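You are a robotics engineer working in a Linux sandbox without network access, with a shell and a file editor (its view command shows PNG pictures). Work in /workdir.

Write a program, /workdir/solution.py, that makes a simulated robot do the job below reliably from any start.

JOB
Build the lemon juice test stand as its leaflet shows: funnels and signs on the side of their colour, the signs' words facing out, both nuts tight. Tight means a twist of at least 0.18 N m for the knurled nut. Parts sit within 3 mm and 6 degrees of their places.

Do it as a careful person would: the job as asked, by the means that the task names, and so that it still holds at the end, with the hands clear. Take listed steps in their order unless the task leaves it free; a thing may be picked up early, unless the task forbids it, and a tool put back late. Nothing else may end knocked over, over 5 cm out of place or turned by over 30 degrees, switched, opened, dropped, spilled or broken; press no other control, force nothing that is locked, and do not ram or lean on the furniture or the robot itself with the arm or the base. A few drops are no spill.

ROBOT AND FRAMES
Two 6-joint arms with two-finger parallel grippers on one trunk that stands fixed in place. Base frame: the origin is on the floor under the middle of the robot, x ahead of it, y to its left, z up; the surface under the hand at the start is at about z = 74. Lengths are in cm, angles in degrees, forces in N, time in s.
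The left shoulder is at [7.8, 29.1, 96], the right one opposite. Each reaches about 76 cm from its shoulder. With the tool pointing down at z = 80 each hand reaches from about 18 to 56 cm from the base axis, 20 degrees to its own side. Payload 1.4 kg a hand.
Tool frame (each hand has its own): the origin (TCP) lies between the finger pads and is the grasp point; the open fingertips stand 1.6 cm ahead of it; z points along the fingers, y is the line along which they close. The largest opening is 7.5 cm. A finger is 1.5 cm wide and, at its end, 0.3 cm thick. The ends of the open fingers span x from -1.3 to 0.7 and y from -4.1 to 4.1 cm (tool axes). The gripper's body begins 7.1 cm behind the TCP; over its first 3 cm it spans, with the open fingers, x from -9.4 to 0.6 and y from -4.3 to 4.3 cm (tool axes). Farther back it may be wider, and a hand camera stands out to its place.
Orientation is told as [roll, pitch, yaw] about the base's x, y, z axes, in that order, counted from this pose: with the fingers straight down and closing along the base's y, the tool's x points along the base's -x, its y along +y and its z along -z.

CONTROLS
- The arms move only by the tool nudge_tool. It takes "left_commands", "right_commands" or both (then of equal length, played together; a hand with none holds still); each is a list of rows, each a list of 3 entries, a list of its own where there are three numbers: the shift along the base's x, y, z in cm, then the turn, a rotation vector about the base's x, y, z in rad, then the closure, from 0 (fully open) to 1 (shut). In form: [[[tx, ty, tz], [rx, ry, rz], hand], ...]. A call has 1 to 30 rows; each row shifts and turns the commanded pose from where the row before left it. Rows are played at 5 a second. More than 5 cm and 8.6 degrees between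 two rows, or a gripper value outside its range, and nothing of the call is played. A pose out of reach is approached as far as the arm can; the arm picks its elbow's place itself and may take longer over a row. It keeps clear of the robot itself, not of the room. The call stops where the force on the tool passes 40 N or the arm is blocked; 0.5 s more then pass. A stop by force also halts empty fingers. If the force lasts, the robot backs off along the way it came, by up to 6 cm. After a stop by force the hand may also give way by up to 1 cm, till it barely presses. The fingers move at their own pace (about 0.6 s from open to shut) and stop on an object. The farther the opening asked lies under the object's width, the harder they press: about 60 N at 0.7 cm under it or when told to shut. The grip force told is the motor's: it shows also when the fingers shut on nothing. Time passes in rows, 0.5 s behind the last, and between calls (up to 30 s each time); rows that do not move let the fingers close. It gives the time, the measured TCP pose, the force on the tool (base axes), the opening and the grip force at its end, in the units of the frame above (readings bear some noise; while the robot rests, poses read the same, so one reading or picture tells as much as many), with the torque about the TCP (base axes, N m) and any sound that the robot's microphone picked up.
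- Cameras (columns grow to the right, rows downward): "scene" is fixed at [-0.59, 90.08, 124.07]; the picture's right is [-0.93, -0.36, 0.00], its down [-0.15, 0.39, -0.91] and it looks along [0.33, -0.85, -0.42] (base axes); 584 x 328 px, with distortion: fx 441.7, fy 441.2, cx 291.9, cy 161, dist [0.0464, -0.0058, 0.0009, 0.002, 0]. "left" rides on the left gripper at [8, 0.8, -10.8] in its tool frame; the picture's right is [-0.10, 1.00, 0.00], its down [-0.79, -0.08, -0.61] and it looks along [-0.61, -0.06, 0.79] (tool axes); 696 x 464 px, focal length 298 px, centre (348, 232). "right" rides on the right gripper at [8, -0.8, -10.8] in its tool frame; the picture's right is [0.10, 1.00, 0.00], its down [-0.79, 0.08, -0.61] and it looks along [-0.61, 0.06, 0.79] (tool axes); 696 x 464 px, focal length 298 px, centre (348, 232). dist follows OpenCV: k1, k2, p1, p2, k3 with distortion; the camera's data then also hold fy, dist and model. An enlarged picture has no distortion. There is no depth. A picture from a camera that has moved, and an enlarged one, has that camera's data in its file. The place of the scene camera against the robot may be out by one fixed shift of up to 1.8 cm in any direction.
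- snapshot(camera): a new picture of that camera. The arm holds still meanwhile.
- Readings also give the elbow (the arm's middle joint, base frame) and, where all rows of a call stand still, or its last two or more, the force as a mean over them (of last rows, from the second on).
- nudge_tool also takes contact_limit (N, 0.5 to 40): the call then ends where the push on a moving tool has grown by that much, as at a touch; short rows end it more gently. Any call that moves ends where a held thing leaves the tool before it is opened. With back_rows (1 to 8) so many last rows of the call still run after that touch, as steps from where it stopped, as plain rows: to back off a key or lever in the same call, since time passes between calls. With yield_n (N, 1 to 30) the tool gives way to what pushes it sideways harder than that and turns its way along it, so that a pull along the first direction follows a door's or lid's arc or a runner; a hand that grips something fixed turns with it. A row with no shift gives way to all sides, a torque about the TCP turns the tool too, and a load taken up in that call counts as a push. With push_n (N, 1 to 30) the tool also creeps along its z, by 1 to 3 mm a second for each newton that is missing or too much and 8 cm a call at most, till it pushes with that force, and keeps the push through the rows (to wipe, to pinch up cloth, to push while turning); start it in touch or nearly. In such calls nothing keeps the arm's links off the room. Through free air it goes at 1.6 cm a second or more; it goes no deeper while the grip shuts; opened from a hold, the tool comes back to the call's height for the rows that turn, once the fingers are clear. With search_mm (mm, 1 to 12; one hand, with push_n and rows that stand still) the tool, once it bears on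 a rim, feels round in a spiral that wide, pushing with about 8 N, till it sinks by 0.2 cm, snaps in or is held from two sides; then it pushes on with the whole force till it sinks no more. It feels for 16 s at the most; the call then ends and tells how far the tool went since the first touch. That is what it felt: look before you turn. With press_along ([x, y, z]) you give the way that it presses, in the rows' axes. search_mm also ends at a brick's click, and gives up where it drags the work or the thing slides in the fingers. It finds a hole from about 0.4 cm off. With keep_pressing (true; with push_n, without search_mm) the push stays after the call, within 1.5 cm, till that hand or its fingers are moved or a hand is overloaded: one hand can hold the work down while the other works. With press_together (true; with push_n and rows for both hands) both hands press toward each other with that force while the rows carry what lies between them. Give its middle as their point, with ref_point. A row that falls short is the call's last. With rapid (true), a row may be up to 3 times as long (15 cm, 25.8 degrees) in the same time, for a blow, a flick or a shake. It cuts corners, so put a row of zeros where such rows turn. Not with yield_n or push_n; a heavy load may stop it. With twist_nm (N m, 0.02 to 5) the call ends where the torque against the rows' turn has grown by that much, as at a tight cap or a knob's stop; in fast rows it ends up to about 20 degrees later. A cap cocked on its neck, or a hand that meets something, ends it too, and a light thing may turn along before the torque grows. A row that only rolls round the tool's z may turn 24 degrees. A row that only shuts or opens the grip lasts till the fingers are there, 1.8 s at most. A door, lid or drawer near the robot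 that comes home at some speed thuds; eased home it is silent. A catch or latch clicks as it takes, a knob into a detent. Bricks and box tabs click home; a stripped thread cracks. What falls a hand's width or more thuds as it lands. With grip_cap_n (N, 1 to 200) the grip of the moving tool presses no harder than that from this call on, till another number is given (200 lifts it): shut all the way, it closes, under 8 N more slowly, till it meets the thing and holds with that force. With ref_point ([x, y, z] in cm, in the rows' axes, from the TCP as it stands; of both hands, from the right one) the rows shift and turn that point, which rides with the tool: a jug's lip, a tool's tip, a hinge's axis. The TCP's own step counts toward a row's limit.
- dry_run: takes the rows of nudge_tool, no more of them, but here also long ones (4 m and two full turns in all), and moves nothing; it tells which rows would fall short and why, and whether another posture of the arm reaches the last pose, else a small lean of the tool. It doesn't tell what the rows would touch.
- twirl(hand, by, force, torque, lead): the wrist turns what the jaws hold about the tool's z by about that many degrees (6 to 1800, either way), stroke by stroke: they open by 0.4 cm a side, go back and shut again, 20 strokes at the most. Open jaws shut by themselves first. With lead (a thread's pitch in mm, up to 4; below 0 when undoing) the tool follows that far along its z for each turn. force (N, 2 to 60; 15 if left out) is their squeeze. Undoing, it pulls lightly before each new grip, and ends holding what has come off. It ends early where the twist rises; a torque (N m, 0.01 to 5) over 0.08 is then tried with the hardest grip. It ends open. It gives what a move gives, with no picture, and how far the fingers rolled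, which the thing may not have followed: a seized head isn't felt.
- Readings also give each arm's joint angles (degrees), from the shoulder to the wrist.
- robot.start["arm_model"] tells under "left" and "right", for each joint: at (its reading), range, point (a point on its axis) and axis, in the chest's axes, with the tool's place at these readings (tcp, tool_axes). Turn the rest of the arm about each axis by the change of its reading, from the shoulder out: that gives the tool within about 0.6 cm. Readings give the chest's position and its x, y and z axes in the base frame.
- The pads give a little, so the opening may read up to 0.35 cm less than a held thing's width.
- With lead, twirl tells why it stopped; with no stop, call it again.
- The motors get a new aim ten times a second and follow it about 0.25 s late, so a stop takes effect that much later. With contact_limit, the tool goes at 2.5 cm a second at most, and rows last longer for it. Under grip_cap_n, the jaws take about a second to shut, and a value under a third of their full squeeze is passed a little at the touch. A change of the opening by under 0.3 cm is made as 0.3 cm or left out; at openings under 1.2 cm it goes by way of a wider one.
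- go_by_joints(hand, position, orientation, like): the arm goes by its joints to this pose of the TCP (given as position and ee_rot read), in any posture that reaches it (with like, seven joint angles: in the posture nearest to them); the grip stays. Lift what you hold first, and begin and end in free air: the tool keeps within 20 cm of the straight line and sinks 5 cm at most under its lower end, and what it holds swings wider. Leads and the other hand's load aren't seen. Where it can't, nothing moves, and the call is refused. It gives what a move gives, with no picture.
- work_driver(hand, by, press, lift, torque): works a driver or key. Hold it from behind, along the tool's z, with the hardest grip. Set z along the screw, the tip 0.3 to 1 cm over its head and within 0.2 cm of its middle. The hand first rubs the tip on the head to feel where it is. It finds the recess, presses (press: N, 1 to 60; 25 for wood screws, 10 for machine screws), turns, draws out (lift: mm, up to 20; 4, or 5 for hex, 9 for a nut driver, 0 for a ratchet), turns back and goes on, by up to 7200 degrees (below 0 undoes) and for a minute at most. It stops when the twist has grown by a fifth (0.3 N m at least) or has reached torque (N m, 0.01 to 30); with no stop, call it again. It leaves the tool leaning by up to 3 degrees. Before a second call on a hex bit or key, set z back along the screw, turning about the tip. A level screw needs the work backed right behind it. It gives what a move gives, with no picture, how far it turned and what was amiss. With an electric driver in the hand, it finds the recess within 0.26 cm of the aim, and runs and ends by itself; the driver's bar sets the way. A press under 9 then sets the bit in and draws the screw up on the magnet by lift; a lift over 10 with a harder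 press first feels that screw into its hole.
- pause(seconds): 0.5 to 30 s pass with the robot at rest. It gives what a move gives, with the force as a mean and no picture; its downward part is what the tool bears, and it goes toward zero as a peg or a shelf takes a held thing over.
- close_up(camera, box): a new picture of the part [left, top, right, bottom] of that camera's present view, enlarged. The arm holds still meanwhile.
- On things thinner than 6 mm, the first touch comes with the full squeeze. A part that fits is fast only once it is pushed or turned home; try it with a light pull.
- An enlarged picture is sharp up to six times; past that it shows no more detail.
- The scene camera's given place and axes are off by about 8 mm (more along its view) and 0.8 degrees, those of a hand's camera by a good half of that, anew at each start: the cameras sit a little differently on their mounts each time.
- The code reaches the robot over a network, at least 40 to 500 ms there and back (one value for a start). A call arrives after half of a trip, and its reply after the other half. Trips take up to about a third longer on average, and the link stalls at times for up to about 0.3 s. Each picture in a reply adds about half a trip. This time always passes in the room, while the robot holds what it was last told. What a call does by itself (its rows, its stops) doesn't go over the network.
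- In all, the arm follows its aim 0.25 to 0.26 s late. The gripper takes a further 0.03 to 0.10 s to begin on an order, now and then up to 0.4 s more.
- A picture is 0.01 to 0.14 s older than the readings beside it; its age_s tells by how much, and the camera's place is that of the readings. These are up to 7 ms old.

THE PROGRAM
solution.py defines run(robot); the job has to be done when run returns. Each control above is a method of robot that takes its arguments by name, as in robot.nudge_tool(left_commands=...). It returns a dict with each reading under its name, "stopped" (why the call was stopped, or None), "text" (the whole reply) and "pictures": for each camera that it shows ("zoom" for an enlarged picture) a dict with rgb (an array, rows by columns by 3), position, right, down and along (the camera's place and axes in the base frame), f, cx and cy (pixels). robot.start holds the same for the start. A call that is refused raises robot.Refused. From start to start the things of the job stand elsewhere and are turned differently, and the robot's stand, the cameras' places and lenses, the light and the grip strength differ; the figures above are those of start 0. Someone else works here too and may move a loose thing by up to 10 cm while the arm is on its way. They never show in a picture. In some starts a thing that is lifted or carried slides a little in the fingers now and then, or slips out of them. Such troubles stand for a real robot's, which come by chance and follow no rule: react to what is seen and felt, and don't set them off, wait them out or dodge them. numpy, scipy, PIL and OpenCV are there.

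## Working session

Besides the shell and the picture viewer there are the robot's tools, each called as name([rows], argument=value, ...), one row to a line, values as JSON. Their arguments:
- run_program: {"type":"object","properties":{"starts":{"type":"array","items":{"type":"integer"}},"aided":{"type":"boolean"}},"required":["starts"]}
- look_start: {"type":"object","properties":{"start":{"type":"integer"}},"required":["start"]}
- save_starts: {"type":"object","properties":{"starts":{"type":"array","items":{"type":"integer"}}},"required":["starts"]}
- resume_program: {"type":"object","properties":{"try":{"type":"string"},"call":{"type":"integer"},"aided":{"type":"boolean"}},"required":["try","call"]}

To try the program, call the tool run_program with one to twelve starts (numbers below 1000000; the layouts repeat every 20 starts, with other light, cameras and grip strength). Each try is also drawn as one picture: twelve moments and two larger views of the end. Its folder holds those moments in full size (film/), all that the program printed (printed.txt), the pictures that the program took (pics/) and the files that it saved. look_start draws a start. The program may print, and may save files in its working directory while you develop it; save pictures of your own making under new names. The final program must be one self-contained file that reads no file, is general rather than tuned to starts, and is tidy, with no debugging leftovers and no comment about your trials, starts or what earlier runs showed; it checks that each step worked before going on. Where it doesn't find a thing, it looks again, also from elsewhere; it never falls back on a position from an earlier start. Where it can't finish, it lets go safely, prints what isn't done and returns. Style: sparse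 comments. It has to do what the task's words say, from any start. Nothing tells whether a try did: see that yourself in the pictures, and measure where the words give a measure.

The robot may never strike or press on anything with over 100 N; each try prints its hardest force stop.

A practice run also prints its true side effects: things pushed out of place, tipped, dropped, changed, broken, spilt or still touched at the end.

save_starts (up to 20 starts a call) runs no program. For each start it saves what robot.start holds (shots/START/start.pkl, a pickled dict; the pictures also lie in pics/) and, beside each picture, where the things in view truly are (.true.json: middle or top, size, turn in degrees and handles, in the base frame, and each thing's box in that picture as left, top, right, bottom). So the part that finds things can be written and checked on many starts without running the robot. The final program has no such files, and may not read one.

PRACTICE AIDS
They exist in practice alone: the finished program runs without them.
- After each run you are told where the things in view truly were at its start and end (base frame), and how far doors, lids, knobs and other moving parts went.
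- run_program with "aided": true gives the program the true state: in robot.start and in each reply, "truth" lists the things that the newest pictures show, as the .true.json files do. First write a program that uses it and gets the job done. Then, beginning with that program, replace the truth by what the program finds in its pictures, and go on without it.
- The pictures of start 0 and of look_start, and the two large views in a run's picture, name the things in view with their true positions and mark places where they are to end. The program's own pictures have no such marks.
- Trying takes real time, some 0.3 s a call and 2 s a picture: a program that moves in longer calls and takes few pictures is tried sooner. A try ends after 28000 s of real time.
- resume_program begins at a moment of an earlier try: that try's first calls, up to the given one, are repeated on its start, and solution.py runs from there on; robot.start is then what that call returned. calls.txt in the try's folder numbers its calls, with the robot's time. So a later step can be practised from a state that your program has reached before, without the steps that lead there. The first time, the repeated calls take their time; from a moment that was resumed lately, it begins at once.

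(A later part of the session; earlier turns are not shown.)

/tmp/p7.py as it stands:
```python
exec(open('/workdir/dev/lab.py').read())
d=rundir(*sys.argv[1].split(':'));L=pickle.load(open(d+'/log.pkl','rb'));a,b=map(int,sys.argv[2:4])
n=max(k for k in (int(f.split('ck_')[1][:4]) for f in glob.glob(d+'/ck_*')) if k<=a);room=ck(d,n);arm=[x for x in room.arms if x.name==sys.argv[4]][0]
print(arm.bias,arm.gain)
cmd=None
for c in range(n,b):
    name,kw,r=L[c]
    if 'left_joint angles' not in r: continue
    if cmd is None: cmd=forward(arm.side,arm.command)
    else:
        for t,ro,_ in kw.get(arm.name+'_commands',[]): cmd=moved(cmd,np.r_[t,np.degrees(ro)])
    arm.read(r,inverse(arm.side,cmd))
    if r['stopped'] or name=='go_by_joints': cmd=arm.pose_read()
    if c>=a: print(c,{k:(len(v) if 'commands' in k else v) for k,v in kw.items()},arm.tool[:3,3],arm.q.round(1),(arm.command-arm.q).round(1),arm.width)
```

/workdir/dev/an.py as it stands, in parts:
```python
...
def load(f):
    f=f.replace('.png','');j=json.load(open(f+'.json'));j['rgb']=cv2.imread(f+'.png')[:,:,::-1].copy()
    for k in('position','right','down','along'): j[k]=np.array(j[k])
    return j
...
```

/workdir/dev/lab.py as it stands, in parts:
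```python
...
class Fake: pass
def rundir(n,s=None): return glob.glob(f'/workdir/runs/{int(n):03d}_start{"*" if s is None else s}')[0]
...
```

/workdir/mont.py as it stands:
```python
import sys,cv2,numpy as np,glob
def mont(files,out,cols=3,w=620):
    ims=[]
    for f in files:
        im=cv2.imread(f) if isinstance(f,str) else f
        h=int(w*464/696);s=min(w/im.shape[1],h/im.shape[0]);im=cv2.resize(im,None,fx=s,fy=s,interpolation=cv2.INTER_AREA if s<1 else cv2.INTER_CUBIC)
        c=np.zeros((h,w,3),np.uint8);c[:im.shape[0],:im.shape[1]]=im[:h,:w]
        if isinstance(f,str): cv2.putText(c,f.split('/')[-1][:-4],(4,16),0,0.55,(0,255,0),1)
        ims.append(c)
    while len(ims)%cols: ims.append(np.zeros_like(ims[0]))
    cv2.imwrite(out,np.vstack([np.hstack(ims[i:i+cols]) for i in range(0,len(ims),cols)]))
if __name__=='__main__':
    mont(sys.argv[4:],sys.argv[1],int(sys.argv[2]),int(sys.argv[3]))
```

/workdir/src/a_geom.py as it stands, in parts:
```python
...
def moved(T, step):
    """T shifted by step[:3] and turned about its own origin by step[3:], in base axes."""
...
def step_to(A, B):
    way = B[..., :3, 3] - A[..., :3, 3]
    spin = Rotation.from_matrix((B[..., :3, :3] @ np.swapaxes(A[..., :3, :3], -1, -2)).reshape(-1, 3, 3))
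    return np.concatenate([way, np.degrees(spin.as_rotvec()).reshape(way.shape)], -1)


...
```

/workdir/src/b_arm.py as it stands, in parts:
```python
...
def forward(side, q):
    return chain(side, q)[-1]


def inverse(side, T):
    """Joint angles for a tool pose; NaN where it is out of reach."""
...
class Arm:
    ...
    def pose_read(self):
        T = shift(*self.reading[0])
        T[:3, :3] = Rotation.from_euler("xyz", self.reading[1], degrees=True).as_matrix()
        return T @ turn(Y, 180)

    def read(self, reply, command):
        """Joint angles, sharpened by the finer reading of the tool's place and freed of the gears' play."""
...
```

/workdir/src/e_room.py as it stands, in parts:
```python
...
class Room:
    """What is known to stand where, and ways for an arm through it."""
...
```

```bash
cd /workdir && python3 /tmp/p7.py 48:103 397 440 right | cut -c1-200 | head -40
```

```text
[ 0.    0.04  0.4  -0.4  -0.18  0.03] [0.97 1.06 1.33 1.02 0.96 1.13]
398 {'right_commands': 22} [ 27.17 -37.29 105.56] [-16.   -8.1  93.6  83.3  -0.9 -17.5] [ 47.6  47.3 -23.6 -53.5  12.8  28.2] 7.5
399 {'left_commands': 16} [ 27.05 -37.27 105.56] [-16.   -8.1  93.6  83.5  -0.9 -17.5] [ 47.6  47.3 -23.6 -53.8  12.8  28.2] 7.5
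401 {'left_commands': 10} [ 27.03 -37.27 105.54] [-16.   -8.1  93.7  83.6  -0.9 -17.5] [ 47.6  47.3 -23.7 -53.8  12.8  28.2] 7.5
402 {'left_commands': 1} [ 27.03 -37.27 105.53] [-16.   -8.1  93.7  83.5  -0.9 -17.5] [ 47.6  47.3 -23.7 -53.8  12.8  28.2] 7.5
403 {'left_commands': 3} [ 27.02 -37.27 105.53] [-16.   -8.1  93.7  83.5  -0.9 -17.5] [ 47.6  47.3 -23.7 -53.8  12.8  28.2] 7.5
404 {'left_commands': 3} [ 27.01 -37.27 105.52] [-16.   -8.1  93.7  83.5  -0.9 -17.6] [ 47.6  47.3 -23.7 -53.8  12.8  28.3] 7.5
405 {'left_commands': 1, 'grip_cap_n': 25} [ 27.01 -37.27 105.52] [-16.   -8.1  93.7  83.6  -0.9 -17.6] [ 47.6  47.4 -23.7 -53.8  12.8  28.3] 7.5
407 {'left_commands': 7} [ 27.   -37.26 105.52] [-16.   -8.1  93.7  83.6  -0.9 -17.6] [ 47.6  47.4 -23.8 -53.8  12.8  28.3] 7.5
409 {'left_commands': 19} [ 26.96 -37.26 105.49] [-16.   -8.2  93.9  83.6  -0.9 -17.6] [ 47.7  47.4 -23.9 -53.8  12.8  28.3] 7.5
411 {'left_commands': 8} [ 26.95 -37.26 105.49] [-16.   -8.2  93.9  83.6  -1.  -17.6] [ 47.7  47.4 -23.9 -53.8  12.8  28.3] 7.5
412 {'left_commands': 5} [ 26.93 -37.26 105.47] [-16.1  -8.2  93.9  83.6  -1.  -17.6] [ 47.7  47.4 -23.9 -53.8  12.8  28.3] 7.5
413 {'left_commands': 1} [ 26.93 -37.26 105.47] [-16.1  -8.2  93.9  83.6  -1.  -17.6] [ 47.7  47.4 -23.9 -53.8  12.8  28.3] 7.5
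414 {'left_commands': 1} [ 26.93 -37.25 105.47] [-16.1  -8.2  93.9  83.6  -1.  -17.6] [ 47.7  47.5 -24.  -53.8  12.9  28.3] 7.5
415 {'left_commands': 9} [ 26.9  -37.25 105.46] [-16.1  -8.2  93.9  83.6  -1.  -17.6] [ 47.7  47.4 -23.9 -53.9  12.9  28.3] 7.5
417 {'left_commands': 20} [ 26.83 -37.22 105.43] [-16.1  -8.3  94.1  83.7  -1.  -17.7] [ 47.7  47.5 -24.1 -53.9  12.9  28.4] 7.5
418 {'right_commands': 24} [nan nan nan] [47.1  nan  nan  nan  1.2 -1.3] [  1.7   nan   nan   nan -10.  -10.8] 4.39
420 {'right_commands': 10} [nan nan nan] [47.1  nan  nan  nan  1.1 -1.3] [  1.6   nan   nan   nan -11.4 -11.5] 4.39
421 {'right_commands': 1} [nan nan nan] [47.1  nan  nan  nan  1.2 -1.3] [  1.6   nan   nan   nan -11.4 -11.3] 4.39
422 {'right_commands': 3} [nan nan nan] [47.1  nan  nan  nan  1.1 -1.3] [  1.5   nan   nan   nan -11.4 -11.3] 4.39
423 {'right_commands': 3} [nan nan nan] [47.2  nan  nan  nan  1.2 -1.3] [  1.5   nan   nan   nan -11.4 -11.3] 4.39
424 {'right_commands': 3} [nan nan nan] [47.1  nan  nan  nan  1.1 -1.3] [  1.5   nan   nan   nan -11.4 -11.3] 4.39
425 {'right_commands': 3} [nan nan nan] [47.2  nan  nan  nan  1.1 -1.3] [  1.5   nan   nan   nan -11.4 -11.3] 4.39
426 {'right_commands': 5} [nan nan nan] [47.2  nan  nan  nan  1.1 -1.3] [  1.5   nan   nan   nan -11.4 -11.3] 4.39
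427 {'right_commands': 1, 'grip_cap_n': 25} [nan nan nan] [47.2  nan  nan  nan  1.1 -1.3] [  1.5   nan   nan   nan -11.4 -11.3] 2.36
429 {'right_commands': 7} [nan nan nan] [47.2  nan  nan  nan  1.1 -1.4] [  1.6   nan   nan   nan -11.5 -11.3] 2.36
431 {'right_commands': 25} [nan nan nan] [15.5  nan  nan  nan  0.1 -2.5] [16.4  nan  nan  nan  2.  -3.9] 2.36
432 {'right_commands': 5} [nan nan nan] [15.4  nan  nan  nan  0.1 -1.8] [16.8  nan  nan  nan  5.  -4.3] 2.36
435 {'right_commands': 7} [nan nan nan] [15.3  nan  nan  nan  0.2 -2.8] [16.6  nan  nan  nan  3.2 -5.6] 2.36
436 {'right_commands': 1} [nan nan nan] [15.4  nan  nan  nan  0.2 -2.8] [16.7  nan  nan  nan  3.2 -4.3] 2.36
437 {'right_commands': 3} [nan nan nan] [15.4  nan  nan  nan  0.2 -2.7] [16.7  nan  nan  nan  3.2 -4.5] 2.36
438 {'right_commands': 3} [nan nan nan] [15.4  nan  nan  nan  0.3 -2.7] [16.7  nan  nan  nan  3.2 -4.4] 2.36
439 {'right_commands': 3} [nan nan nan] [15.3  nan  nan  nan  0.3 -2.8] [16.8  nan  nan  nan  3.2 -4.3] 2.36
```

```bash
cd /workdir && sed -i 's/^cmd=None/cmd=forward(arm.side,arm.command)/; s/for c in range(n,b)/for c in range(n+1,b)/' /tmp/p7.py && cp /tmp/p7.py dev/p7.py; cp /tmp/p6.py /tmp/r1.py dev/; python3 /tmp/p7.py 48:103 457 470 right | cut -c1-220; echo; python3 /tmp/p7.py 48:103 536 568 right | cut -c1-220; echo;  python3 /tmp/p7.py 48:103 712 728 right | cut -c1-220
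```

```text
[ 0.    0.04  0.4  -0.4  -0.18  0.03] [0.97 1.06 1.33 1.02 0.96 1.13]
457 {'right_commands': 8} [ 61.82 -16.01  90.39] [  7.4  48.6  60.9  34.7 -37.3 -44.7] [-0.9  2.1  0.7 -1.3 -1.7 -0.1] 5.37
460 {'right_commands': 1, 'grip_cap_n': 15} [ 61.88 -16.06  90.07] [  7.2  49.   61.1  34.1 -37.6 -44.7] [-0.7  1.8  0.5 -0.8 -1.3 -0.1] 2.36
461 {'right_commands': 17, 'twist_nm': 0.2} [ 61.62 -14.88  90.04] [23.7 49.  60.9 34.2 36.1 37.5] [0.5 1.7 0.3 0.9 1.1 1.4] 2.36
462 {'right_commands': 1} [ 61.59 -14.92  90.05] [23.7 49.2 60.4 34.8 36.3 37.8] [ 0.4 -0.6  0.5 -0.9 -0.3 -0.3] 2.36
463 {'right_commands': 1} [ 61.6  -14.9   90.08] [23.8 49.2 60.3 34.9 36.3 37.8] [ 0.4 -0.6  0.6 -0.9 -0.3 -0.3] 5.37
464 {'right_commands': 17} [ 62.09 -16.    90.51] [  7.3  48.9  60.4  34.4 -37.4 -44.7] [-0.9  2.  -1.2  1.4 -1.6 -1.3] 5.37
465 {'right_commands': 1} [ 61.99 -15.92  90.5 ] [  7.4  49.1  59.9  35.1 -37.6 -45. ] [-0.5 -0.6  0.5 -1.   0.   0.3] 5.37
466 {'right_commands': 3} [ 62.06 -16.21  90.37] [  7.4  49.1  59.9  35.3 -36.4 -45. ] [-0.5 -0.5  0.5 -0.2 -0.9  0.3] 5.37
467 {'right_commands': 3} [ 61.94 -16.22  90.31] [  7.4  49.1  59.9  35.6 -36.5 -45. ] [-0.5 -0.5  0.5 -0.5 -0.8  0.3] 5.37
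468 {'right_commands': 1, 'grip_cap_n': 15} [ 61.92 -16.2   90.33] [  7.4  49.   60.   35.6 -36.5 -45. ] [-0.5 -0.5  0.5 -0.5 -0.8  0.3] 2.36
469 {'right_commands': 17, 'twist_nm': 0.2} [ 61.61 -14.9   90.28] [23.9 48.6 61.2 33.9 36.6 37.3] [ 0.4  2.  -0.   1.1  0.7  1.6] 2.36

[ 0.    0.04  0.4  -0.4  -0.18  0.03] [0.97 1.06 1.33 1.02 0.96 1.13]
536 {'right_commands': 1, 'grip_cap_n': 15} [ 61.86 -16.    90.04] [  7.3  49.   61.   34.4 -37.7 -45.3] [-0.8  2.3 -1.8  1.  -1.2 -0.7] 2.36
537 {'right_commands': 17, 'twist_nm': 0.2} [ 61.44 -14.85  90.02] [24.  48.  63.1 32.3 36.7 37.4] [ 0.2  2.6 -2.4  1.4  1.1  1.5] 2.36
538 {'right_commands': 1} [ 61.45 -14.83  90.04] [24.  48.2 62.7 32.7 36.8 37.7] [ 0.4 -0.5  0.5 -0.7 -0.3 -0.3] 2.36
539 {'right_commands': 1} [ 61.35 -14.43  90.07] [24.4 48.1 62.7 32.7 36.8 37.7] [-0.  -0.5  0.5 -0.7 -0.3 -0.3] 5.36
540 {'right_commands': 17} [ 61.86 -15.99  90.04] [  7.4  48.6  61.9  33.4 -37.2 -44.7] [-0.9  2.8 -2.7  1.9 -1.7 -1.2] 5.36
541 {'right_commands': 1} [ 61.43 -15.94  89.5 ] [  7.5  48.7  62.6  33.8 -37.4 -44.9] [-0.5 -0.5 -0.5 -0.7 -0.   0.2] 5.36
542 {'right_commands': 3} [ 62.31 -16.12  89.68] [  7.5  48.7  62.7  31.4 -36.2 -44.9] [-0.5 -0.5 -0.7  1.6 -0.8  0.2] 5.36
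543 {'right_commands': 3} [ 62.16 -16.1   89.57] [  7.5  48.7  62.9  31.6 -36.3 -44.9] [-0.5 -0.4 -0.9 -0.1 -0.8  0.2] 5.36
544 {'right_commands': 3} [ 62.09 -16.11  89.57] [  7.5  48.6  62.9  31.8 -36.3 -44.9] [-0.6 -0.4 -0.9 -0.3 -0.8  0.2] 5.36
545 {'right_commands': 5} [ 62.23 -16.07  90.8 ] [  7.5  47.4  62.9  31.8 -36.3 -44.9] [-0.6 -1.5 -0.8 -0.3 -0.8  0.2] 5.36
546 {'right_commands': 5} [ 62.27 -16.09  90.81] [  7.5  47.3  63.   31.6 -36.3 -44.9] [-0.5  2.7 -0.9 -0.1 -0.8  0.2] 5.36
547 {'right_commands': 1, 'grip_cap_n': 15} [ 62.28 -16.06  90.56] [  7.5  47.6  63.   31.4 -36.4 -44.9] [-0.5  2.4 -1.   0.1 -0.7  0.2] 2.36
548 {'right_commands': 17, 'twist_nm': 0.2} [ 61.64 -14.96  90.47] [23.9 48.1 62.2 32.8 37.1 37.3] [ 0.3  2.5 -1.4  0.9  0.7  1.6] 2.36
549 {'right_commands': 1} [ 61.61 -14.92  90.5 ] [24.  48.2 61.8 33.3 37.2 37.6] [ 0.4 -0.5  0.4 -0.8 -0.3 -0.3] 2.36
550 {'right_commands': 1} [ 61.48 -14.44  90.5 ] [24.5 48.2 61.8 33.3 37.2 37.6] [-0.1 -0.5  0.4 -0.8 -0.3 -0.3] 5.36
551 {'right_commands': 17} [ 61.85 -16.04  89.98] [  7.3  48.3  62.7  32.6 -37.2 -44.5] [-0.9  3.1 -3.4  2.6 -1.8 -1.4] 5.36
554 {'right_commands': 1, 'grip_cap_n': 15} [ 61.83 -16.01  90.06] [  7.3  48.7  61.7  33.8 -37.5 -45.4] [-0.9  2.7 -2.4  1.5 -1.5 -0.6] 2.36
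555 {'right_commands': 17, 'twist_nm': 0.2} [ 61.48 -14.88  90.03] [23.9 48.1 62.9 32.5 36.6 37.4] [ 0.3  2.4 -1.9  1.1  1.1  1.4] 2.36
556 {'right_commands': 1} [ 61.53 -14.86  90.07] [24.  48.4 62.2 33.1 36.9 37.7] [ 0.4 -0.7  0.8 -0.9 -0.5 -0.3] 2.36
557 {'right_commands': 1} [ 61.52 -14.84  90.07] [24.  48.4 62.2 33.1 37.  37.7] [ 0.3 -0.7  0.8 -0.9 -0.5 -0.3] 5.36
558 {'right_commands': 17} [ 61.76 -16.12  89.99] [  7.3  48.2  62.7  33.  -37.3 -44.9] [-0.8  3.  -3.3  2.2 -1.7 -1.1] 5.36
559 {'right_commands': 1} [ 61.17 -16.06  89.16] [  7.3  48.3  63.9  33.1 -37.5 -45.1] [-0.5 -0.5 -1.1 -0.4  0.   0.2] 5.36
560 {'right_commands': 3} [ 61.84 -16.11  89.2 ] [  7.5  48.3  64.4  30.9 -36.6 -45.1] [-0.6 -0.4 -1.6  1.5 -0.7  0.2] 5.36
561 {'right_commands': 3} [ 61.86 -16.2   89.21] [  7.4  48.3  64.4  30.9 -36.5 -45.1] [-0.6 -0.4 -1.6  1.4 -0.1  0.2] 5.36
562 {'right_commands': 3} [ 62.2  -16.16  89.38] [  7.4  48.3  64.4  30.  -36.5 -45.1] [-0.6 -0.4 -1.6  0.5 -0.   0.2] 5.36
563 {'right_commands': 3} [ 62.14 -16.15  89.38] [  7.4  48.2  64.4  30.1 -36.5 -45.1] [-0.6 -0.4 -1.6 -0.1 -0.   0.2] 5.36
564 {'right_commands': 5} [ 62.39 -16.16  91.25] [  7.4  46.4  64.3  30.1 -36.5 -45.1] [-0.5 -1.  -1.5 -0.1 -0.1  0.2] 5.36
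565 {'right_commands': 5} [ 62.35 -16.12  91.17] [  7.4  46.4  64.4  30.  -36.5 -45.1] [-0.6  3.1 -1.6  0.1 -0.   0.2] 5.36
566 {'right_commands': 1, 'grip_cap_n': 15} [ 62.38 -16.13  91.01] [  7.4  46.5  64.5  29.8 -36.5 -45.1] [-0.6  3.  -1.7  0.2 -0.1  0.2] 0.0
567 {'right_commands': 1} [ 62.45 -16.12  90.86] [  7.4  46.7  64.5  29.5 -36.5 -45.1] [-0.6  2.8 -1.7  0.5 -0.1  0.2] 5.41

[ 0.    0.04  0.4  -0.4  -0.18  0.03] [0.97 1.06 1.33 1.02 0.96 1.13]
712 {'right_commands': 1, 'grip_cap_n': 28} [ 61.82 -16.    89.75] [  7.9  48.2  62.8  32.9 -35.4 -45.3] [-0.7  3.  -1.2  0.1 -0.4  0.2] 2.43
713 {'right_commands': 25, 'twist_nm': 0.2} [ 61.65 -15.03  89.79] [23.8 48.9 61.9 32.9 36.7 36.6] [ 0.4  2.6 -1.4  0.9  1.   2.2] 2.4
714 {'right_commands': 1} [ 61.66 -15.04  89.8 ] [23.8 49.  61.7 33.1 36.8 36.8] [ 0.4 -0.2 -0.1 -0.1 -0.3 -0.3] 2.4
715 {'right_commands': 1} [ 61.37 -14.06  89.82] [24.8 49.  61.7 33.1 36.8 36.8] [-0.6 -0.2 -0.1 -0.1 -0.3 -0.2] 5.39
716 {'right_commands': 17} [ 61.8  -15.82  89.35] [  7.5  49.5  61.5  33.6 -37.4 -44.6] [-1.1  2.8 -2.7  1.9 -1.6 -1.4] 5.39
719 {'right_commands': 1} [ 61.67 -15.63  89.35] [  7.7  49.7  61.2  34.2 -37.7 -44.9] [-0.6 -0.3  0.1 -0.5  0.1  0.4] 5.39
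720 {'right_commands': 3} [ 61.89 -15.77  89.22] [  7.8  49.6  61.5  33.4 -36.6 -44.9] [-0.7 -0.2 -0.3  0.7 -0.9  0.3] 5.39
721 {'right_commands': 3} [ 61.95 -15.86  89.22] [  7.8  49.6  61.5  33.4 -36.1 -44.9] [-0.8 -0.2 -0.3  0.7 -0.2  0.3] 5.39
722 {'right_commands': 3} [ 61.99 -15.99  89.25] [  7.8  49.5  61.5  33.4 -35.6 -44.8] [-0.8 -0.1 -0.2  0.6 -0.2  0.2] 5.39
723 {'right_commands': 3} [ 61.96 -16.11  89.26] [  7.8  49.2  61.8  33.4 -35.2 -44.8] [-0.8  0.2 -0.6  0.7 -0.3  0.3] 5.39
724 {'right_commands': 5} [ 62.07 -16.13  91.15] [  7.8  47.1  62.1  33.4 -35.2 -44.8] [-0.7 -1.  -0.8  0.7 -0.3  0.2] 5.39
725 {'right_commands': 5} [ 61.95 -16.18  90.26] [  7.7  47.9  62.3  33.2 -35.3 -44.8] [-0.7  3.2 -1.1  0.8 -0.3  0.3] 5.39
726 {'right_commands': 1, 'grip_cap_n': 28} [ 61.81 -16.14  89.98] [  7.8  48.   62.6  33.2 -35.3 -44.9] [-0.7  3.1 -1.4  0.8 -0.2  0.3] 2.4
727 {'right_commands': 25, 'twist_nm': 0.2} [ 61.31 -14.56  91.04] [ 10.6  39.4  78.8  14.5 -27.7 -29. ] [ 13.6  12.  -18.1  19.2  65.5  67.9] 0.88
```

```bash
cd /workdir && cat > /tmp/d1.py <<'EOF'
exec(open('/workdir/dev/lab.py').read())
d=rundir(48,103);L=pickle.load(open(d+'/log.pkl','rb'))
print(L[537][2]['text']);print(np.array([np.r_[t,r] for t,r,_ in L[537][1]['right_commands']])[:3].round(6).tolist())
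for (run,side) in (((48,103),'right'),((47,89),'right'),((47,89),'left'),((48,105),'right')):
  d=rundir(*run);L=pickle.load(open(d+'/log.pkl','rb'))
  for dt,dr in ((9,9),(2,9),(9,3),(2,3),(3,4),(2,4),(1,3),(2,2)):
    r=Fake();r.start=L[0][2];room=Room(r);arm=[x for x in room.arms if x.name==side][0];cmd=forward(arm.side,arm.q);out=[]
    for c in range(1,len(L)):
        name,kw,r=L[c]
        if 'left_joint angles' not in r: continue
        for t,ro,_ in kw.get(arm.name+'_commands',[]): cmd=moved(cmd,np.r_[np.round(t,dt),np.degrees(np.round(ro,dr))])
        arm.reading=r[side+'_position'],r[side+'_ee_rot']
        if r['stopped'] or (name=='go_by_joints' and kw['hand']==side): cmd=arm.pose_read()
        elif 'twist_nm' in kw and side+'_commands' in kw: out.append(step_to(arm.pose_read(),cmd))
    out=np.array(out)
    if len(out)>10: print(run,side,dt,dr,len(out),out[:4].mean(0),out[-6:-2].mean(0),out.std(0))
EOF
python3 /tmp/d1.py
```

```text
time_s: 1058.5
left_position: [29.02, 37.86, 105.15]
left_ee_rot: [2.7, -12.0, -0.8]
left_contact_force: [-0.3, -0.9, 0.3]
left_torque: [0.05, -0.01, 0.01]
left_grip_width: 4.35
left_finger_force: 0.1
left_joint angles: [-16.5, -6.2, 0.0, 93.1, 80.8, 89.0, -16.9]
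left_elbow: [5.21, 29.8, 122.19]
right_position: [61.32, -13.74, 90.33]
right_ee_rot: [-1.8, -49.9, -25.0]
right_contact_force: [-8.5, -5.9, 0.2]
right_torque: [0.09, 0.01, 0.11]
right_grip_width: 2.36
right_finger_force: 13.7
right_joint angles: [24.2, 48.2, 0.0, 63.0, 32.4, 126.7, 37.5]
right_elbow: [25.8, -21.1, 113.62]
right joints allow a turn about the tool's z of: [80.0, -160.0]
chest position: [-0.01, 0.0, 95.99]
chest axes: [[1.0, 0.0, 0.0], [0.0, 1.0, 0.0], [0.0, 0.0, 1.0]]
[[0.088379, 0.019883, 0.645716, -0.008726, -0.010667, -0.040507], [-0.283582, 0.838303, 0.659036, -0.002993, -0.013991, -0.029603], [0.124845, -0.003495, 1.416618, 0.00928, -0.024275, -0.066152]]
(48, 103) right 9 9 27 [-0.54 -0.08 -1.89 -0.74  1.91 -1.03] [ 0.04 -0.04 -1.46 -0.27  0.85 -1.32] [0.28 0.1  0.37 0.32 0.75 0.27]
(48, 103) right 2 9 27 [-0.54  0.09 -1.76 -0.74  1.91 -1.03] [-0.33  0.32 -1.24 -0.27  0.85 -1.32] [0.2  0.14 0.39 0.32 0.75 0.27]
(48, 103) right 9 3 27 [-0.54 -0.08 -1.89 -0.65  0.08 -1.8 ] [ 0.04 -0.04 -1.46  2.84  0.07 -0.76] [0.28 0.1  0.37 1.29 1.14 0.43]
(48, 103) right 2 3 27 [-0.54  0.09 -1.76 -0.65  0.08 -1.8 ] [-0.33  0.32 -1.24  2.84  0.07 -0.76] [0.2  0.14 0.39 1.29 1.14 0.43]
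(48, 103) right 3 4 27 [-0.54 -0.08 -1.89 -0.78  1.95 -1.1 ] [ 0.04 -0.04 -1.46 -0.2   0.8  -1.37] [0.28 0.1  0.37 0.34 0.77 0.27]
(48, 103) right 2 4 27 [-0.54  0.09 -1.76 -0.78  1.95 -1.1 ] [-0.33  0.32 -1.24 -0.2   0.8  -1.37] [0.2  0.14 0.39 0.34 0.77 0.27]
(48, 103) right 1 3 27 [-2.15 -1.22 -2.61 -0.65  0.08 -1.8 ] [-3.54  1.76 -6.59  2.84  0.07 -0.76] [0.47 1.15 1.58 1.29 1.14 0.43]
(48, 103) right 2 2 27 [-0.54  0.09 -1.76 -2.28 -4.7  -5.65] [ -0.33   0.32  -1.24   8.63 -22.11 -11.38] [0.2  0.14 0.39 4.54 6.45 2.99]
(47, 89) right 9 9 24 [-0.57 -0.03 -2.07 -1.69  2.54 -0.6 ] [-0.24  0.32 -1.91 -1.31  2.66 -0.35] [0.21 0.14 0.24 0.25 0.41 0.21]
(47, 89) right 2 9 24 [-0.74 -0.12 -2.13 -1.69  2.54 -0.6 ] [-0.73  0.03 -2.25 -1.31  2.66 -0.35] [0.13 0.11 0.23 0.25 0.41 0.21]
(47, 89) right 9 3 24 [-0.57 -0.03 -2.07 -2.38  2.1  -0.99] [-0.24  0.32 -1.91 -2.51  2.91 -1.18] [0.21 0.14 0.24 0.32 0.46 0.3 ]
(47, 89) right 2 3 24 [-0.74 -0.12 -2.13 -2.38  2.1  -0.99] [-0.73  0.03 -2.25 -2.51  2.91 -1.18] [0.13 0.11 0.23 0.32 0.46 0.3 ]
(47, 89) right 3 4 24 [-0.57 -0.02 -2.07 -1.73  2.51 -0.66] [-0.24  0.34 -1.9  -1.45  2.62 -0.36] [0.2  0.14 0.24 0.23 0.41 0.21]
(47, 89) right 2 4 24 [-0.74 -0.12 -2.13 -1.73  2.51 -0.66] [-0.73  0.03 -2.25 -1.45  2.62 -0.36] [0.13 0.11 0.23 0.23 0.41 0.21]
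(47, 89) right 1 3 24 [-0.53  0.11 -1.1  -2.38  2.1  -0.99] [-4.45 -0.45 -2.33 -2.51  2.91 -1.18] [1.4  0.5  0.68 0.32 0.46 0.3 ]
(47, 89) right 2 2 24 [-0.74 -0.12 -2.13 -2.86  6.06  3.9 ] [-0.73  0.03 -2.25 -0.93 36.35  2.79] [ 0.13  0.11  0.23  2.19 11.68  3.63]
(47, 89) left 9 9 22 [-0.29  0.23 -1.07 -0.52  1.96 -0.61] [ 0.18 -0.27 -0.47 -1.93  0.95 -1.56] [0.2  0.2  0.32 0.55 0.48 0.47]
(47, 89) left 2 9 22 [-0.3   0.21 -1.07 -0.52  1.96 -0.61] [ 0.08 -0.49 -0.4  -1.93  0.95 -1.56] [0.17 0.27 0.34 0.55 0.48 0.47]
(47, 89) left 9 3 22 [-0.29  0.23 -1.07 -0.43  1.75 -0.5 ] [ 0.18 -0.27 -0.47 -2.16  0.62 -2.06] [0.2  0.2  0.32 0.72 0.57 0.75]
(47, 89) left 2 3 22 [-0.3   0.21 -1.07 -0.43  1.75 -0.5 ] [ 0.08 -0.49 -0.4  -2.16  0.62 -2.06] [0.17 0.27 0.34 0.72 0.57 0.75]
(47, 89) left 3 4 22 [-0.29  0.23 -1.07 -0.53  1.99 -0.59] [ 0.2  -0.29 -0.49 -1.86  0.92 -1.55] [0.2  0.21 0.32 0.52 0.49 0.47]
(47, 89) left 2 4 22 [-0.3   0.21 -1.07 -0.53  1.99 -0.59] [ 0.08 -0.49 -0.4  -1.86  0.92 -1.55] [0.17 0.27 0.34 0.52 0.49 0.47]
(47, 89) left 1 3 22 [-0.36  0.08 -2.09 -0.43  1.75 -0.5 ] [ 0.19  2.45 -5.75 -2.16  0.62 -2.06] [0.37 1.1  1.46 0.72 0.57 0.75]
(47, 89) left 2 2 22 [-0.3   0.21 -1.07  4.39  2.6   3.44] [ 0.08 -0.49 -0.4  38.85 25.44 -0.13] [ 0.17  0.27  0.34 13.8  11.48  2.93]
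(48, 105) right 9 9 24 [-0.73 -0.18 -1.79 -1.21  2.5  -1.06] [-0.22 -0.21 -1.06 -0.75  0.93 -1.05] [0.25 0.05 0.43 0.27 0.84 0.17]
(48, 105) right 2 9 24 [-0.65 -0.03 -1.86 -1.21  2.5  -1.06] [-0.13  0.12 -1.01 -0.75  0.93 -1.05] [0.25 0.08 0.46 0.27 0.84 0.17]
(48, 105) right 9 3 24 [-0.73 -0.18 -1.79 -1.09  1.77 -1.09] [-0.22 -0.21 -1.06 -1.07  1.1  -2.87] [0.25 0.05 0.43 0.22 0.65 0.66]
(48, 105) right 2 3 24 [-0.65 -0.03 -1.86 -1.09  1.77 -1.09] [-0.13  0.12 -1.01 -1.07  1.1  -2.87] [0.25 0.08 0.46 0.22 0.65 0.66]
(48, 105) right 3 4 24 [-0.73 -0.17 -1.78 -1.24  2.33 -1.03] [-0.2  -0.22 -1.05 -0.61  0.73 -1.03] [0.26 0.05 0.42 0.32 0.85 0.17]
(48, 105) right 2 4 24 [-0.65 -0.03 -1.86 -1.24  2.33 -1.03] [-0.13  0.12 -1.01 -0.61  0.73 -1.03] [0.25 0.08 0.46 0.32 0.85 0.17]
(48, 105) right 1 3 24 [-0.5   0.24 -2.08 -1.09  1.77 -1.09] [ 0.74  3.77 -0.37 -1.07  1.1  -2.87] [0.47 1.35 0.81 0.22 0.65 0.66]
(48, 105) right 2 2 24 [-0.65 -0.03 -1.86 -7.25  1.22 -2.65] [ -0.13   0.12  -1.01 -11.31  27.04 -10.48] [ 0.25  0.08  0.46  1.4  10.24  3.38]
```

```bash
cd /workdir && cat > /tmp/d2.py <<'EOF'
exec(open('/workdir/dev/lab.py').read())
for run in ((48,105),(48,117)):
 for side in ('left','right'):
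    d=rundir(*run);L=pickle.load(open(d+'/log.pkl','rb'));print(run,side)
    r=Fake();r.start=L[0][2];room=Room(r);arm=[x for x in room.arms if x.name==side][0];cmd=forward(arm.side,arm.q);n=0;rows=0
    for c in range(1,len(L)):
        name,kw,r=L[c]
        if 'left_joint angles' not in r: continue
        for t,ro,_ in kw.get(arm.name+'_commands',[]): cmd=moved(cmd,np.r_[t,np.degrees(ro)]);rows+=1
        arm.read(r,None)
        if r['stopped'] or (name=='go_by_joints' and kw['hand']==side): cmd=arm.pose_read();print('   reset',c) if name=='go_by_joints' and kw['hand']==side else 0
        elif side+'_commands' in kw and np.abs(arm.q[1:5]-[-5,92,80,0]).max()<4: print(c,rows,step_to(arm.pose_read(),cmd),inverse(arm.side,cmd)-arm.q)
EOF
python3 /tmp/d2.py
```

```text
(48, 105) left
22 148 [-0.3   0.43  0.97  1.03 -1.52  1.43] [ 0.29 -1.33 -1.06  0.89 -1.23 -0.84]
91 425 [-0.49  0.49  1.13  1.73 -0.7  -0.16] [ 0.37 -1.   -1.63  1.48 -1.3   0.9 ]
121 598 [-0.45  0.53  1.19  1.48 -1.06  0.17] [ 0.72 -1.07 -1.74  1.41 -0.96  0.81]
171 723 [-0.9  -0.14  0.17 -1.11  0.4  -0.68] [ 0.89 -1.2   0.64  1.29  1.24  1.29]
260 984 [-0.43 -0.05  1.09 -0.53 -1.22 -0.34] [ 0.75 -1.07 -1.63  1.73  1.12  0.86]
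324 1128 [-1.05  0.32  0.23  0.8   0.8   1.34] [ 0.73 -1.26  0.58  1.24 -1.09 -0.38]
   reset 580
   reset 817
830 2497 [-0.91 -0.23 -0.01 -1.18  0.47 -0.48] [ 0.72 -1.26  1.06  1.05  1.22  0.99]
915 2683 [-0.93 -0.31  0.06 -1.34  0.46 -0.26] [ 0.7  -1.25  0.91  1.2   1.36  0.69]
1005 2738 [-0.19  0.49  0.23  0.62  0.88  1.41] [ 0.6   0.74 -1.21  1.16 -1.02 -0.6 ]
1057 2786 [-0.26  0.57  0.15  0.63  0.99  0.25] [ 0.77  0.65 -0.9   1.04 -0.79  0.7 ]
(48, 105) right
7 29 [-0.69  0.1  -0.74  0.65  3.18  0.9 ] [-0.16  1.02  0.79  1.41 -0.82 -0.91]
37 157 [-1.03  0.04  0.07  0.83  0.88  0.73] [-0.51 -1.28  0.98  1.23 -1.09 -1.1 ]
47 198 [-1.1  -0.09 -0.02 -0.76  1.17  0.22] [-0.15 -1.38  1.31  0.99  1.   -0.64]
106 343 [-0.21 -0.34  0.13 -0.28  1.34 -1.5 ] [-0.43  1.07 -1.29  1.49  0.88  0.91]
141 497 [-1.04  0.22 -0.    0.94  0.97  0.41] [-0.62 -1.16  0.95  1.44 -0.84 -0.86]
207 677 [-0.54  0.09  0.89  0.66 -0.74  0.64] [-0.72 -0.99 -1.27  1.78 -1.15 -1.13]
293 821 [-1.01  0.22  0.08  0.81  1.09  0.64] [-0.47 -1.01  0.66  1.66 -0.71 -1.01]
   reset 579
596 2227 [-1.1  -0.14  0.02 -0.33  1.54 -1.47] [-0.56 -0.79  0.65  1.55  0.89  0.73]
   reset 818
881 2493 [-0.55 -0.33  1.13 -1.05 -0.78 -1.69] [-0.54 -0.97 -1.71  1.68  1.03  0.9 ]
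1080 3325 [-1.03  0.15 -0.09  0.91  1.03  0.85] [-0.69 -1.1   1.13  1.27 -0.88 -1.33]
(48, 117) left
22 158 [-0.76  0.45  0.14  0.85  0.01  1.84] [ 0.49 -1.46  0.99  0.52 -1.15 -1.12]
218 906 [-1.16  0.27  0.06  0.79  0.88 -0.32] [ 0.63 -1.6   1.32  0.9  -0.78  1.11]
352 1334 [-0.87  0.37  0.09  0.9   0.81 -0.25] [ 0.64 -1.03  0.77  0.8  -0.86  1.07]
   reset 540
   reset 738
755 2590 [-0.95 -0.08  0.13 -1.    0.86 -0.74] [ 0.9  -0.94  0.48  1.55  1.04  1.47]
890 2650 [-0.19  0.61  0.25  0.61  1.45 -0.09] [ 0.73  1.19 -1.62  1.64 -0.83  1.02]
942 2704 [-0.18  0.36  0.25  0.45  1.05  1.7 ] [ 0.45  0.9  -1.41  1.44 -0.97 -1.05]
(48, 117) right
7 33 [-0.67  0.16 -0.62  1.15  2.83  0.62] [-0.34  0.87  0.6   1.51 -0.89 -0.8 ]
37 159 [-0.45  0.04  0.94  0.62 -1.05  0.77] [-0.62 -1.15 -1.18  1.43 -1.11 -1.18]
47 200 [-1.15 -0.19  0.17 -0.71  1.38  0.12] [-0.42 -1.12  0.64  1.61  0.97 -0.73]
250 342 [-1.1   0.24  0.01  0.93  0.73  0.85] [-0.64 -1.49  1.23  1.25 -1.01 -1.31]
   reset 539
555 1582 [-1.19 -0.16 -0.04 -0.48  1.   -1.35] [-0.65 -1.55  1.51  0.88  0.88  0.51]
   reset 739
971 2589 [-0.72  0.12  0.11  1.15  0.79  0.92] [-0.79 -0.54  0.15  1.47 -1.26 -1.49]
```

```bash
cd /workdir && awk '/CK .* funnel1/,0' runs/048_start110/say.txt | grep -av "base \|trim\|CHECK" | cut -c1-170 | awk '/like/{n++; if(n>44) next} {print}' | head -150
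```

```text
CK 962 funnel1 1837.0 1183 122
1837.0 963 blue funnel [('pick', 'right', 63, [ 64.04, -22.19])), ('seat', 'right', 63, [55.51, 17.9 ]))]
    see blue funnel 0.73 0.51 196 [ 0.24 -0.59 -0.41  0.19 -0.47  3.26]
    came [ 0.13 -0.02  0.21 -0.02 -0.4   0.28]
    width 0.44
    held blue funnel 0.58 0.25 122 [-0.13  0.06 -0.15 -7.08 -4.03 -2.55] SLID
    held blue funnel 0.55 0.29 124 [-0.13  0.07 -0.12 -6.06 -3.59 -2.06] SLID
1855.1 972 blue funnel [('table', 'right', 59, [35., 18.])), ('pick', 'left', 21, [35., 18.])), ('seat', 'left', 21, [55.51, 17.9 ]))]
    held blue funnel 0.54 0.38 123 [ 0.31 -0.14  0.26  0.61 -0.87 -1.09] 
    set [ 0.31  0.37  0.25  0.85 -0.54 -0.09]
    see blue funnel 0.77 0.53 192 [ 0.05  0.21  0.18  0.62  0.23 -0.85]
    see blue funnel 0.77 0.53 192 [ 0.05  0.21 -0.08  0.62  0.23 -0.85]
1876.3 981 blue funnel [('pick', 'left', 21, [35.46, 18.55])), ('seat', 'left', 21, [55.51, 17.9 ]))]
    see blue funnel 0.79 0.43 155 [ 0.01 -0.4  -0.27 -0.2   0.12 -0.77]
    came [0.03 0.04 0.   0.26 0.15 0.26]
    width 0.34
    held blue funnel 0.76 0.42 147 [ 0.01  0.05 -0.1  -0.57 -0.02 -0.12] 
    held blue funnel 0.69 0.39 147 [-0.02  0.01  0.01 -0.07 -0.04  0.11] 
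1894.8 990 blue funnel [('seat', 'left', 21, [55.51, 17.9 ]))]
   STOP 990 stopped in row 6 (left hand): the held thing left the tool; the commanded pose is now the measured one
   RESET []
    DROP blue funnel [36.44 17.84 84.58]
    TROUBLE the blue funnel has slipped out
    see blue funnel 0.15 0.05 396 [ 0.09 -0.26  0.21  0.04  0.16  0.4 ]
      like 0.3 3.0 0.02 [36.53 17.58 87.5 ] 0
    see blue funnel 0.14 0.09 451 [ 0.58 -0.06 -0.18  0.02  0.01  2.45]
      like 0.3 0.27 0.33 [36.05 18.08 76.43] 0
    see blue funnel 0.35 0.27 173 [-0.   -0.05 -0.03 -0.11 -0.41 -1.35]
      like 0.3 -0.1 0.63 [55.49 17.85 87.89] 0
    see blue funnel 0.29 0.24 376 [-0.49 -0.46 -0.92  0.07  0.01  0.28]
      like 0.69 0.93 0.57 [31.03 15.59 75.78] 0
    see blue funnel 0.27 0.1 416 [ 0.48  0.96 -0.54 -0.09  0.04 -0.84]
      like 0.67 0.54 0.58 [30.82 15.55 76.16] 0
    see blue funnel 0.27 0.14 405 [-0.07 -0.05 -0.01 -0.05  0.03  0.35]
      like 0.73 0.01 0.67 [30.1  16.23 76.69] 0
    see blue funnel 0.26 0.21 546 [ 0.3  -0.35 -0.54  5.31 -4.71  1.44]
      like 0.87 0.66 0.7 [30.35 14.71 76.49] 49
    see blue funnel 0.25 0.16 479 [ 0.27  0.54 -1.04  3.3  -8.23 -0.18]
      like 0.83 0.5 0.7 [29.84 14.78 76.73] 41
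    see blue funnel 0.24 0.2 566 [ 0.12 -0.36 -0.24 -2.96 -3.39  1.22]
      like 0.91 0.32 0.79 [30.62 15.76 76.82] 50
    see blue funnel 0.23 0.17 486 [-0.03 -0.02 -0.01  0.4  -0.15 -0.12]
      like 0.89 0.33 0.75 [31.03 16.55 77.74] 84
    see blue funnel 0.29 0.23 471 [-0.55 -0.5  -0.19 -0.7   2.09  6.87]
      like 0.83 0.92 0.62 [30.51 16.33 77.21] 86
    see blue funnel 0.26 0.2 492 [ 0.11 -0.11 -0.06 -1.5  -1.09  0.55]
      like 0.89 0.65 0.7 [30.21 14.34 76.88] 72
    see blue funnel 0.29 0.19 553 [ 0.59  0.04 -0.55  0.85  7.58  4.5 ]
      like 0.88 0.23 0.82 [32.26 14.94 77.69] 80
    see blue funnel 0.24 0.18 511 [ 0.18 -0.44 -0.33 -8.22 -1.89  0.96]
      like 0.78 0.21 0.71 [30.34 15.32 77.42] 44
    see blue funnel 0.25 0.16 561 [ 0.26 -0.14 -0.42  4.31 -4.72  0.03]
      like 0.9 0.32 0.77 [30.35 14.93 76.72] 54
    see blue funnel 0.29 0.2 479 [ 0.71  0.62 -0.95  3.5  -9.76  0.57]
      like 0.83 0.73 0.68 [30.19 14.85 76.52] 35
    see blue funnel 0.25 0.2 578 [ 0.5  -0.09 -0.27 -2.57 -4.63 -4.38]
      like 0.84 0.21 0.76 [30.99 15.79 76.81] 56
    see blue funnel 0.25 0.18 489 [ 0.22 -0.25 -0.33  2.7  -0.77  2.05]
      like 0.84 0.58 0.67 [31.39 16.33 77.72] 93
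    see blue funnel 0.24 0.19 478 [ 0.05  0.02 -0.21 -0.6   1.14  0.33]
      like 0.82 0.22 0.73 [30.83 16.71 77.96] 90
    see blue funnel 0.25 0.18 510 [ 0.18  0.13 -0.45  8.87  0.21  2.03]
      like 0.83 0.32 0.74 [30.25 14.35 76.76] 52
    see blue funnel 0.29 0.2 563 [ 0.36 -0.15 -0.72  1.33 10.86  0.64]
      like 0.86 0.02 0.81 [32.12 14.91 77.92] 80
    see blue funnel 0.31 0.22 501 [ 0.07  1.2  -0.79 -4.07 -1.2  -6.92]
      like 0.84 0.72 0.72 [30.05 16.65 76.46] 46
    see blue funnel 0.52 0.11 489 [-0.49  0.02 -1.56  5.87 19.88 -1.53]
      like 0.77 0.08 0.93 [32.12 14.93 77.02] 60
    see blue funnel 0.23 0.13 362 [-1.06  0.2  -0.78 -0.7  -5.9   2.58]
      like 0.68 3.13 0.33 [31.28 15.25 77.18] 94
    see blue funnel 0.3 0.2 563 [-0.08  0.15 -0.71  1.47 10.85  0.65]
      like 0.86 0.08 0.82 [32.21 15.06 77.95] 80
    see blue funnel 0.18 0.12 338 [-0.36  0.69 -0.05 -0.73 -2.67 -7.29]
      like 0.28 0.15 0.37 [31.72 15.34 80.18] 87
    see blue funnel 0.39 0.04 482 [-0.2  -0.01 -0.22 -1.98  2.78  1.08]
      like 0.72 0.1 0.76 [31.97 14.93 76.86] 58
    see blue funnel 0.24 0.16 455 [-0.44 -0.44 -0.69 -0.11 -0.1  -2.05]
      like 0.75 0.69 0.59 [30.81 15.65 76.01] 0
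    see blue funnel 0.21 0.03 437 [ 0.95  1.   -0.47 -0.07 -0.19  0.81]
      like 0.66 0.48 0.51 [30.87 15.66 76.23] 0
    see blue funnel 0.23 0.14 451 [-0.06 -1.1  -0.49 -0.02  0.01 -4.42]
      like 0.67 0.49 0.58 [30.77 15.73 76.21] 0
    see blue funnel 0.22 0.15 471 [  0.86   0.37  -0.87   1.9  -16.18   3.57]
      like 0.86 0.88 0.56 [30.23 15.21 76.31] 23
    see blue funnel 0.17 0.12 583 [ 0.35 -0.31  0.01  0.95  1.06 -4.77]
      like 0.8 0.34 0.63 [30.37 15.45 76.85] 45
    see blue funnel 0.24 0.16 423 [-0.78  0.49 -0.24 -6.84 -8.02 -5.11]
      like 0.87 0.47 0.71 [29.97 16.71 78.46] 134
    see blue funnel 0.18 0.1 380 [ 0.27 -0.41  0.18  0.51  2.87 -0.9 ]
      like 0.79 0.32 0.59 [30.54 15.08 78.35] 65
    see blue funnel 0.24 0.17 426 [-0.62 -0.54 -0.2   0.83 -0.49  0.1 ]
      like 0.79 0.3 0.71 [31.81 15.57 77.16] 169
    see blue funnel 0.15 0.12 538 [-0.01 -0.03  0.08  0.32 -0.06  0.25]
      like 0.88 0.49 0.6 [29.39 14.52 76.55] 62
    see blue funnel 0.19 0.12 544 [-0.04 -0.03 -0.03  0.13 -0.18 -0.76]
      like 0.87 0.42 0.66 [31.83 14.8  77.46] 79
    see blue funnel 0.25 0.14 377 [-0.03 -0.07 -0.06  7.22 -0.66  8.72]
      like 0.83 0.22 0.72 [29.82 16.91 78.77] 125
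    see blue funnel 0.19 0.14 527 [ 0.35  0.33 -0.72  3.6  -6.54  1.97]
      like 0.87 0.54 0.64 [30.14 15.1  76.69] 38
    see blue funnel 0.16 0.11 591 [ 0.37 -0.32  0.07  4.11 -2.58  0.06]
      like 0.79 0.11 0.59 [30.25 15.53 77.1 ] 57
    see blue funnel 0.25 0.13 425 [ 0.81 -0.78  0.54 -2.78 -2.32 -2.31]
      like 0.82 0.34 0.72 [31.49 15.66 77.47] 174
    see blue funnel 0.17 0.12 533 [  0.59  -0.17  -0.77  -1.17 -13.64   4.62]
      like 0.85 0.46 0.62 [30.34 15.56 76.78] 36
    see blue funnel 0.26 0.13 423 [-0.61 -0.38  0.17 -6.17  0.03 -0.15]
      like 0.78 0.25 0.7 [31.8  15.4  76.89] 174
    see blue funnel 0.15 0.1 550 [-0.01 -0.   -0.02 -0.35 -0.43 -0.68]
      like 0.84 0.02 0.61 [29.41 14.53 76.88] 60
    see blue funnel 0.21 0.16 568 [-0.64  0.43 -0.69  4.21  3.44  3.27]
    see blue funnel 0.2 0.13 429 [ 0.    0.01 -0.06 -0.46 -0.22 -0.15]
    see blue funnel 0.39 0.04 482 [-0.   -0.01  0.01 -0.16  0.06  0.09]
    see blue funnel 0.22 0.16 394 [-0.84  1.41 -0.28 -6.79  1.53 -8.51]
    see blue funnel 0.39 0.04 481 [ 0.01  0.11 -0.12 -0.23  2.66  3.3 ]
    see blue funnel 0.09 0.05 348 [-0.1  -0.02  0.14 -0.4  -0.34 -0.36]
    found again blue funnel 0.77 [31.96 14.92 76.87] 58
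    see blue funnel 0.24 0.18 522 [ 1.05 -0.36  0.35  0.1   0.15  2.86]
    see blue funnel 0.15 0.07 451 [ 0.37 -0.15 -0.23  0.1  -0.    0.05]
    see blue funnel 0.35 0.24 447 [-0.08 -0.12  0.06  0.01  0.03  3.6 ]
    see blue funnel 0.25 0.14 342 [-0.37 -0.12 -0.55  0.16 -0.1   2.11]
    see blue funnel 0.26 0.11 353 [-0.23  1.24 -0.15  0.14 -0.04 -2.11]
    see blue funnel 0.25 0.15 374 [-0.5  -1.02 -0.54  0.25 -0.18  1.13]
    see blue funnel 0.28 0.25 457 [-0.41  0.03 -0.01  4.9   3.59  1.74]
    see blue funnel 0.25 0.19 452 [-0.16 -0.73 -0.14  3.4   0.32 -6.88]
    see blue funnel 0.31 0.23 514 [ 0.36  0.31 -0.55  6.05  6.58  4.53]
    see blue funnel 0.28 0.2 348 [ 0.44  0.09  0.25  9.04  7.11 -4.61]
    see blue funnel 0.36 0.19 480 [ 0.17  0.1  -0.26  9.62  3.47 11.25]
    see blue funnel 0.22 0.16 489 [ 0.07 -0.1  -0.03  1.09  1.11  2.41]
    see blue funnel 0.27 0.17 373 [-0.06 -1.06 -0.31 -1.34  0.96  3.26]
    see blue funnel 0.26 0.16 528 [-0.21  0.23 -0.37  1.3  -0.86 -3.05]
    see blue funnel 0.27 0.18 477 [-0.18 -0.27 -0.57  8.16  1.28  2.97]
    see blue funnel 0.23 0.16 454 [-0.02  0.12 -0.06  0.31 -0.87  0.31]
    see blue funnel 0.31 0.26 506 [ 0.38  0.32 -0.71  7.99  8.1   4.47]
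    see blue funnel 0.25 0.16 459 [ 0.7   0.48 -0.14  0.93 -7.55 -4.75]
    see blue funnel 0.28 0.15 546 [-0.09 -0.29 -0.98  8.76  4.5   6.02]
    see blue funnel 0.24 0.19 463 [ 0.12  0.9  -0.74  9.08 -6.54 -0.38]
    see blue funnel 0.26 0.13 490 [-0.12  0.48 -0.2   4.83 -0.62 -8.51]
    see blue funnel 0.24 0.14 552 [ 0.09 -0.13 -0.17 -0.95 -0.71  0.75]
    see blue funnel 0.31 0.25 504 [ 0.02  0.06 -0.05  0.24  0.33  0.5 ]
    see blue funnel 0.25 0.15 313 [ -0.83   1.33  -0.22  -0.74   2.18 -10.11]
    see blue funnel 0.29 0.16 498 [-0.01  0.08 -0.71  3.55 10.67  1.12]
    see blue funnel 0.15 0.08 350 [-0.15  0.73 -0.01 -2.78 -0.37 -2.52]
    see blue funnel 0.28 0.07 493 [-0.25  0.29 -1.31  6.97 14.09  1.88]
    see blue funnel 0.24 0.18 426 [-0.4  -0.37 -0.52  0.13 -0.15  0.22]
    see blue funnel 0.21 0.04 434 [ 1.37  0.58 -0.65 -0.18  0.15 -0.27]
    see blue funnel 0.21 0.03 435 [ 0.65  0.89 -0.57  0.02 -0.06  0.72]
    see blue funnel 0.17 0.12 524 [ 0.44  0.88 -0.36  4.45 -4.19 -0.53]
    see blue funnel 0.14 0.09 471 [-0.04 -0.    0.08  0.59  0.3  -0.14]
```

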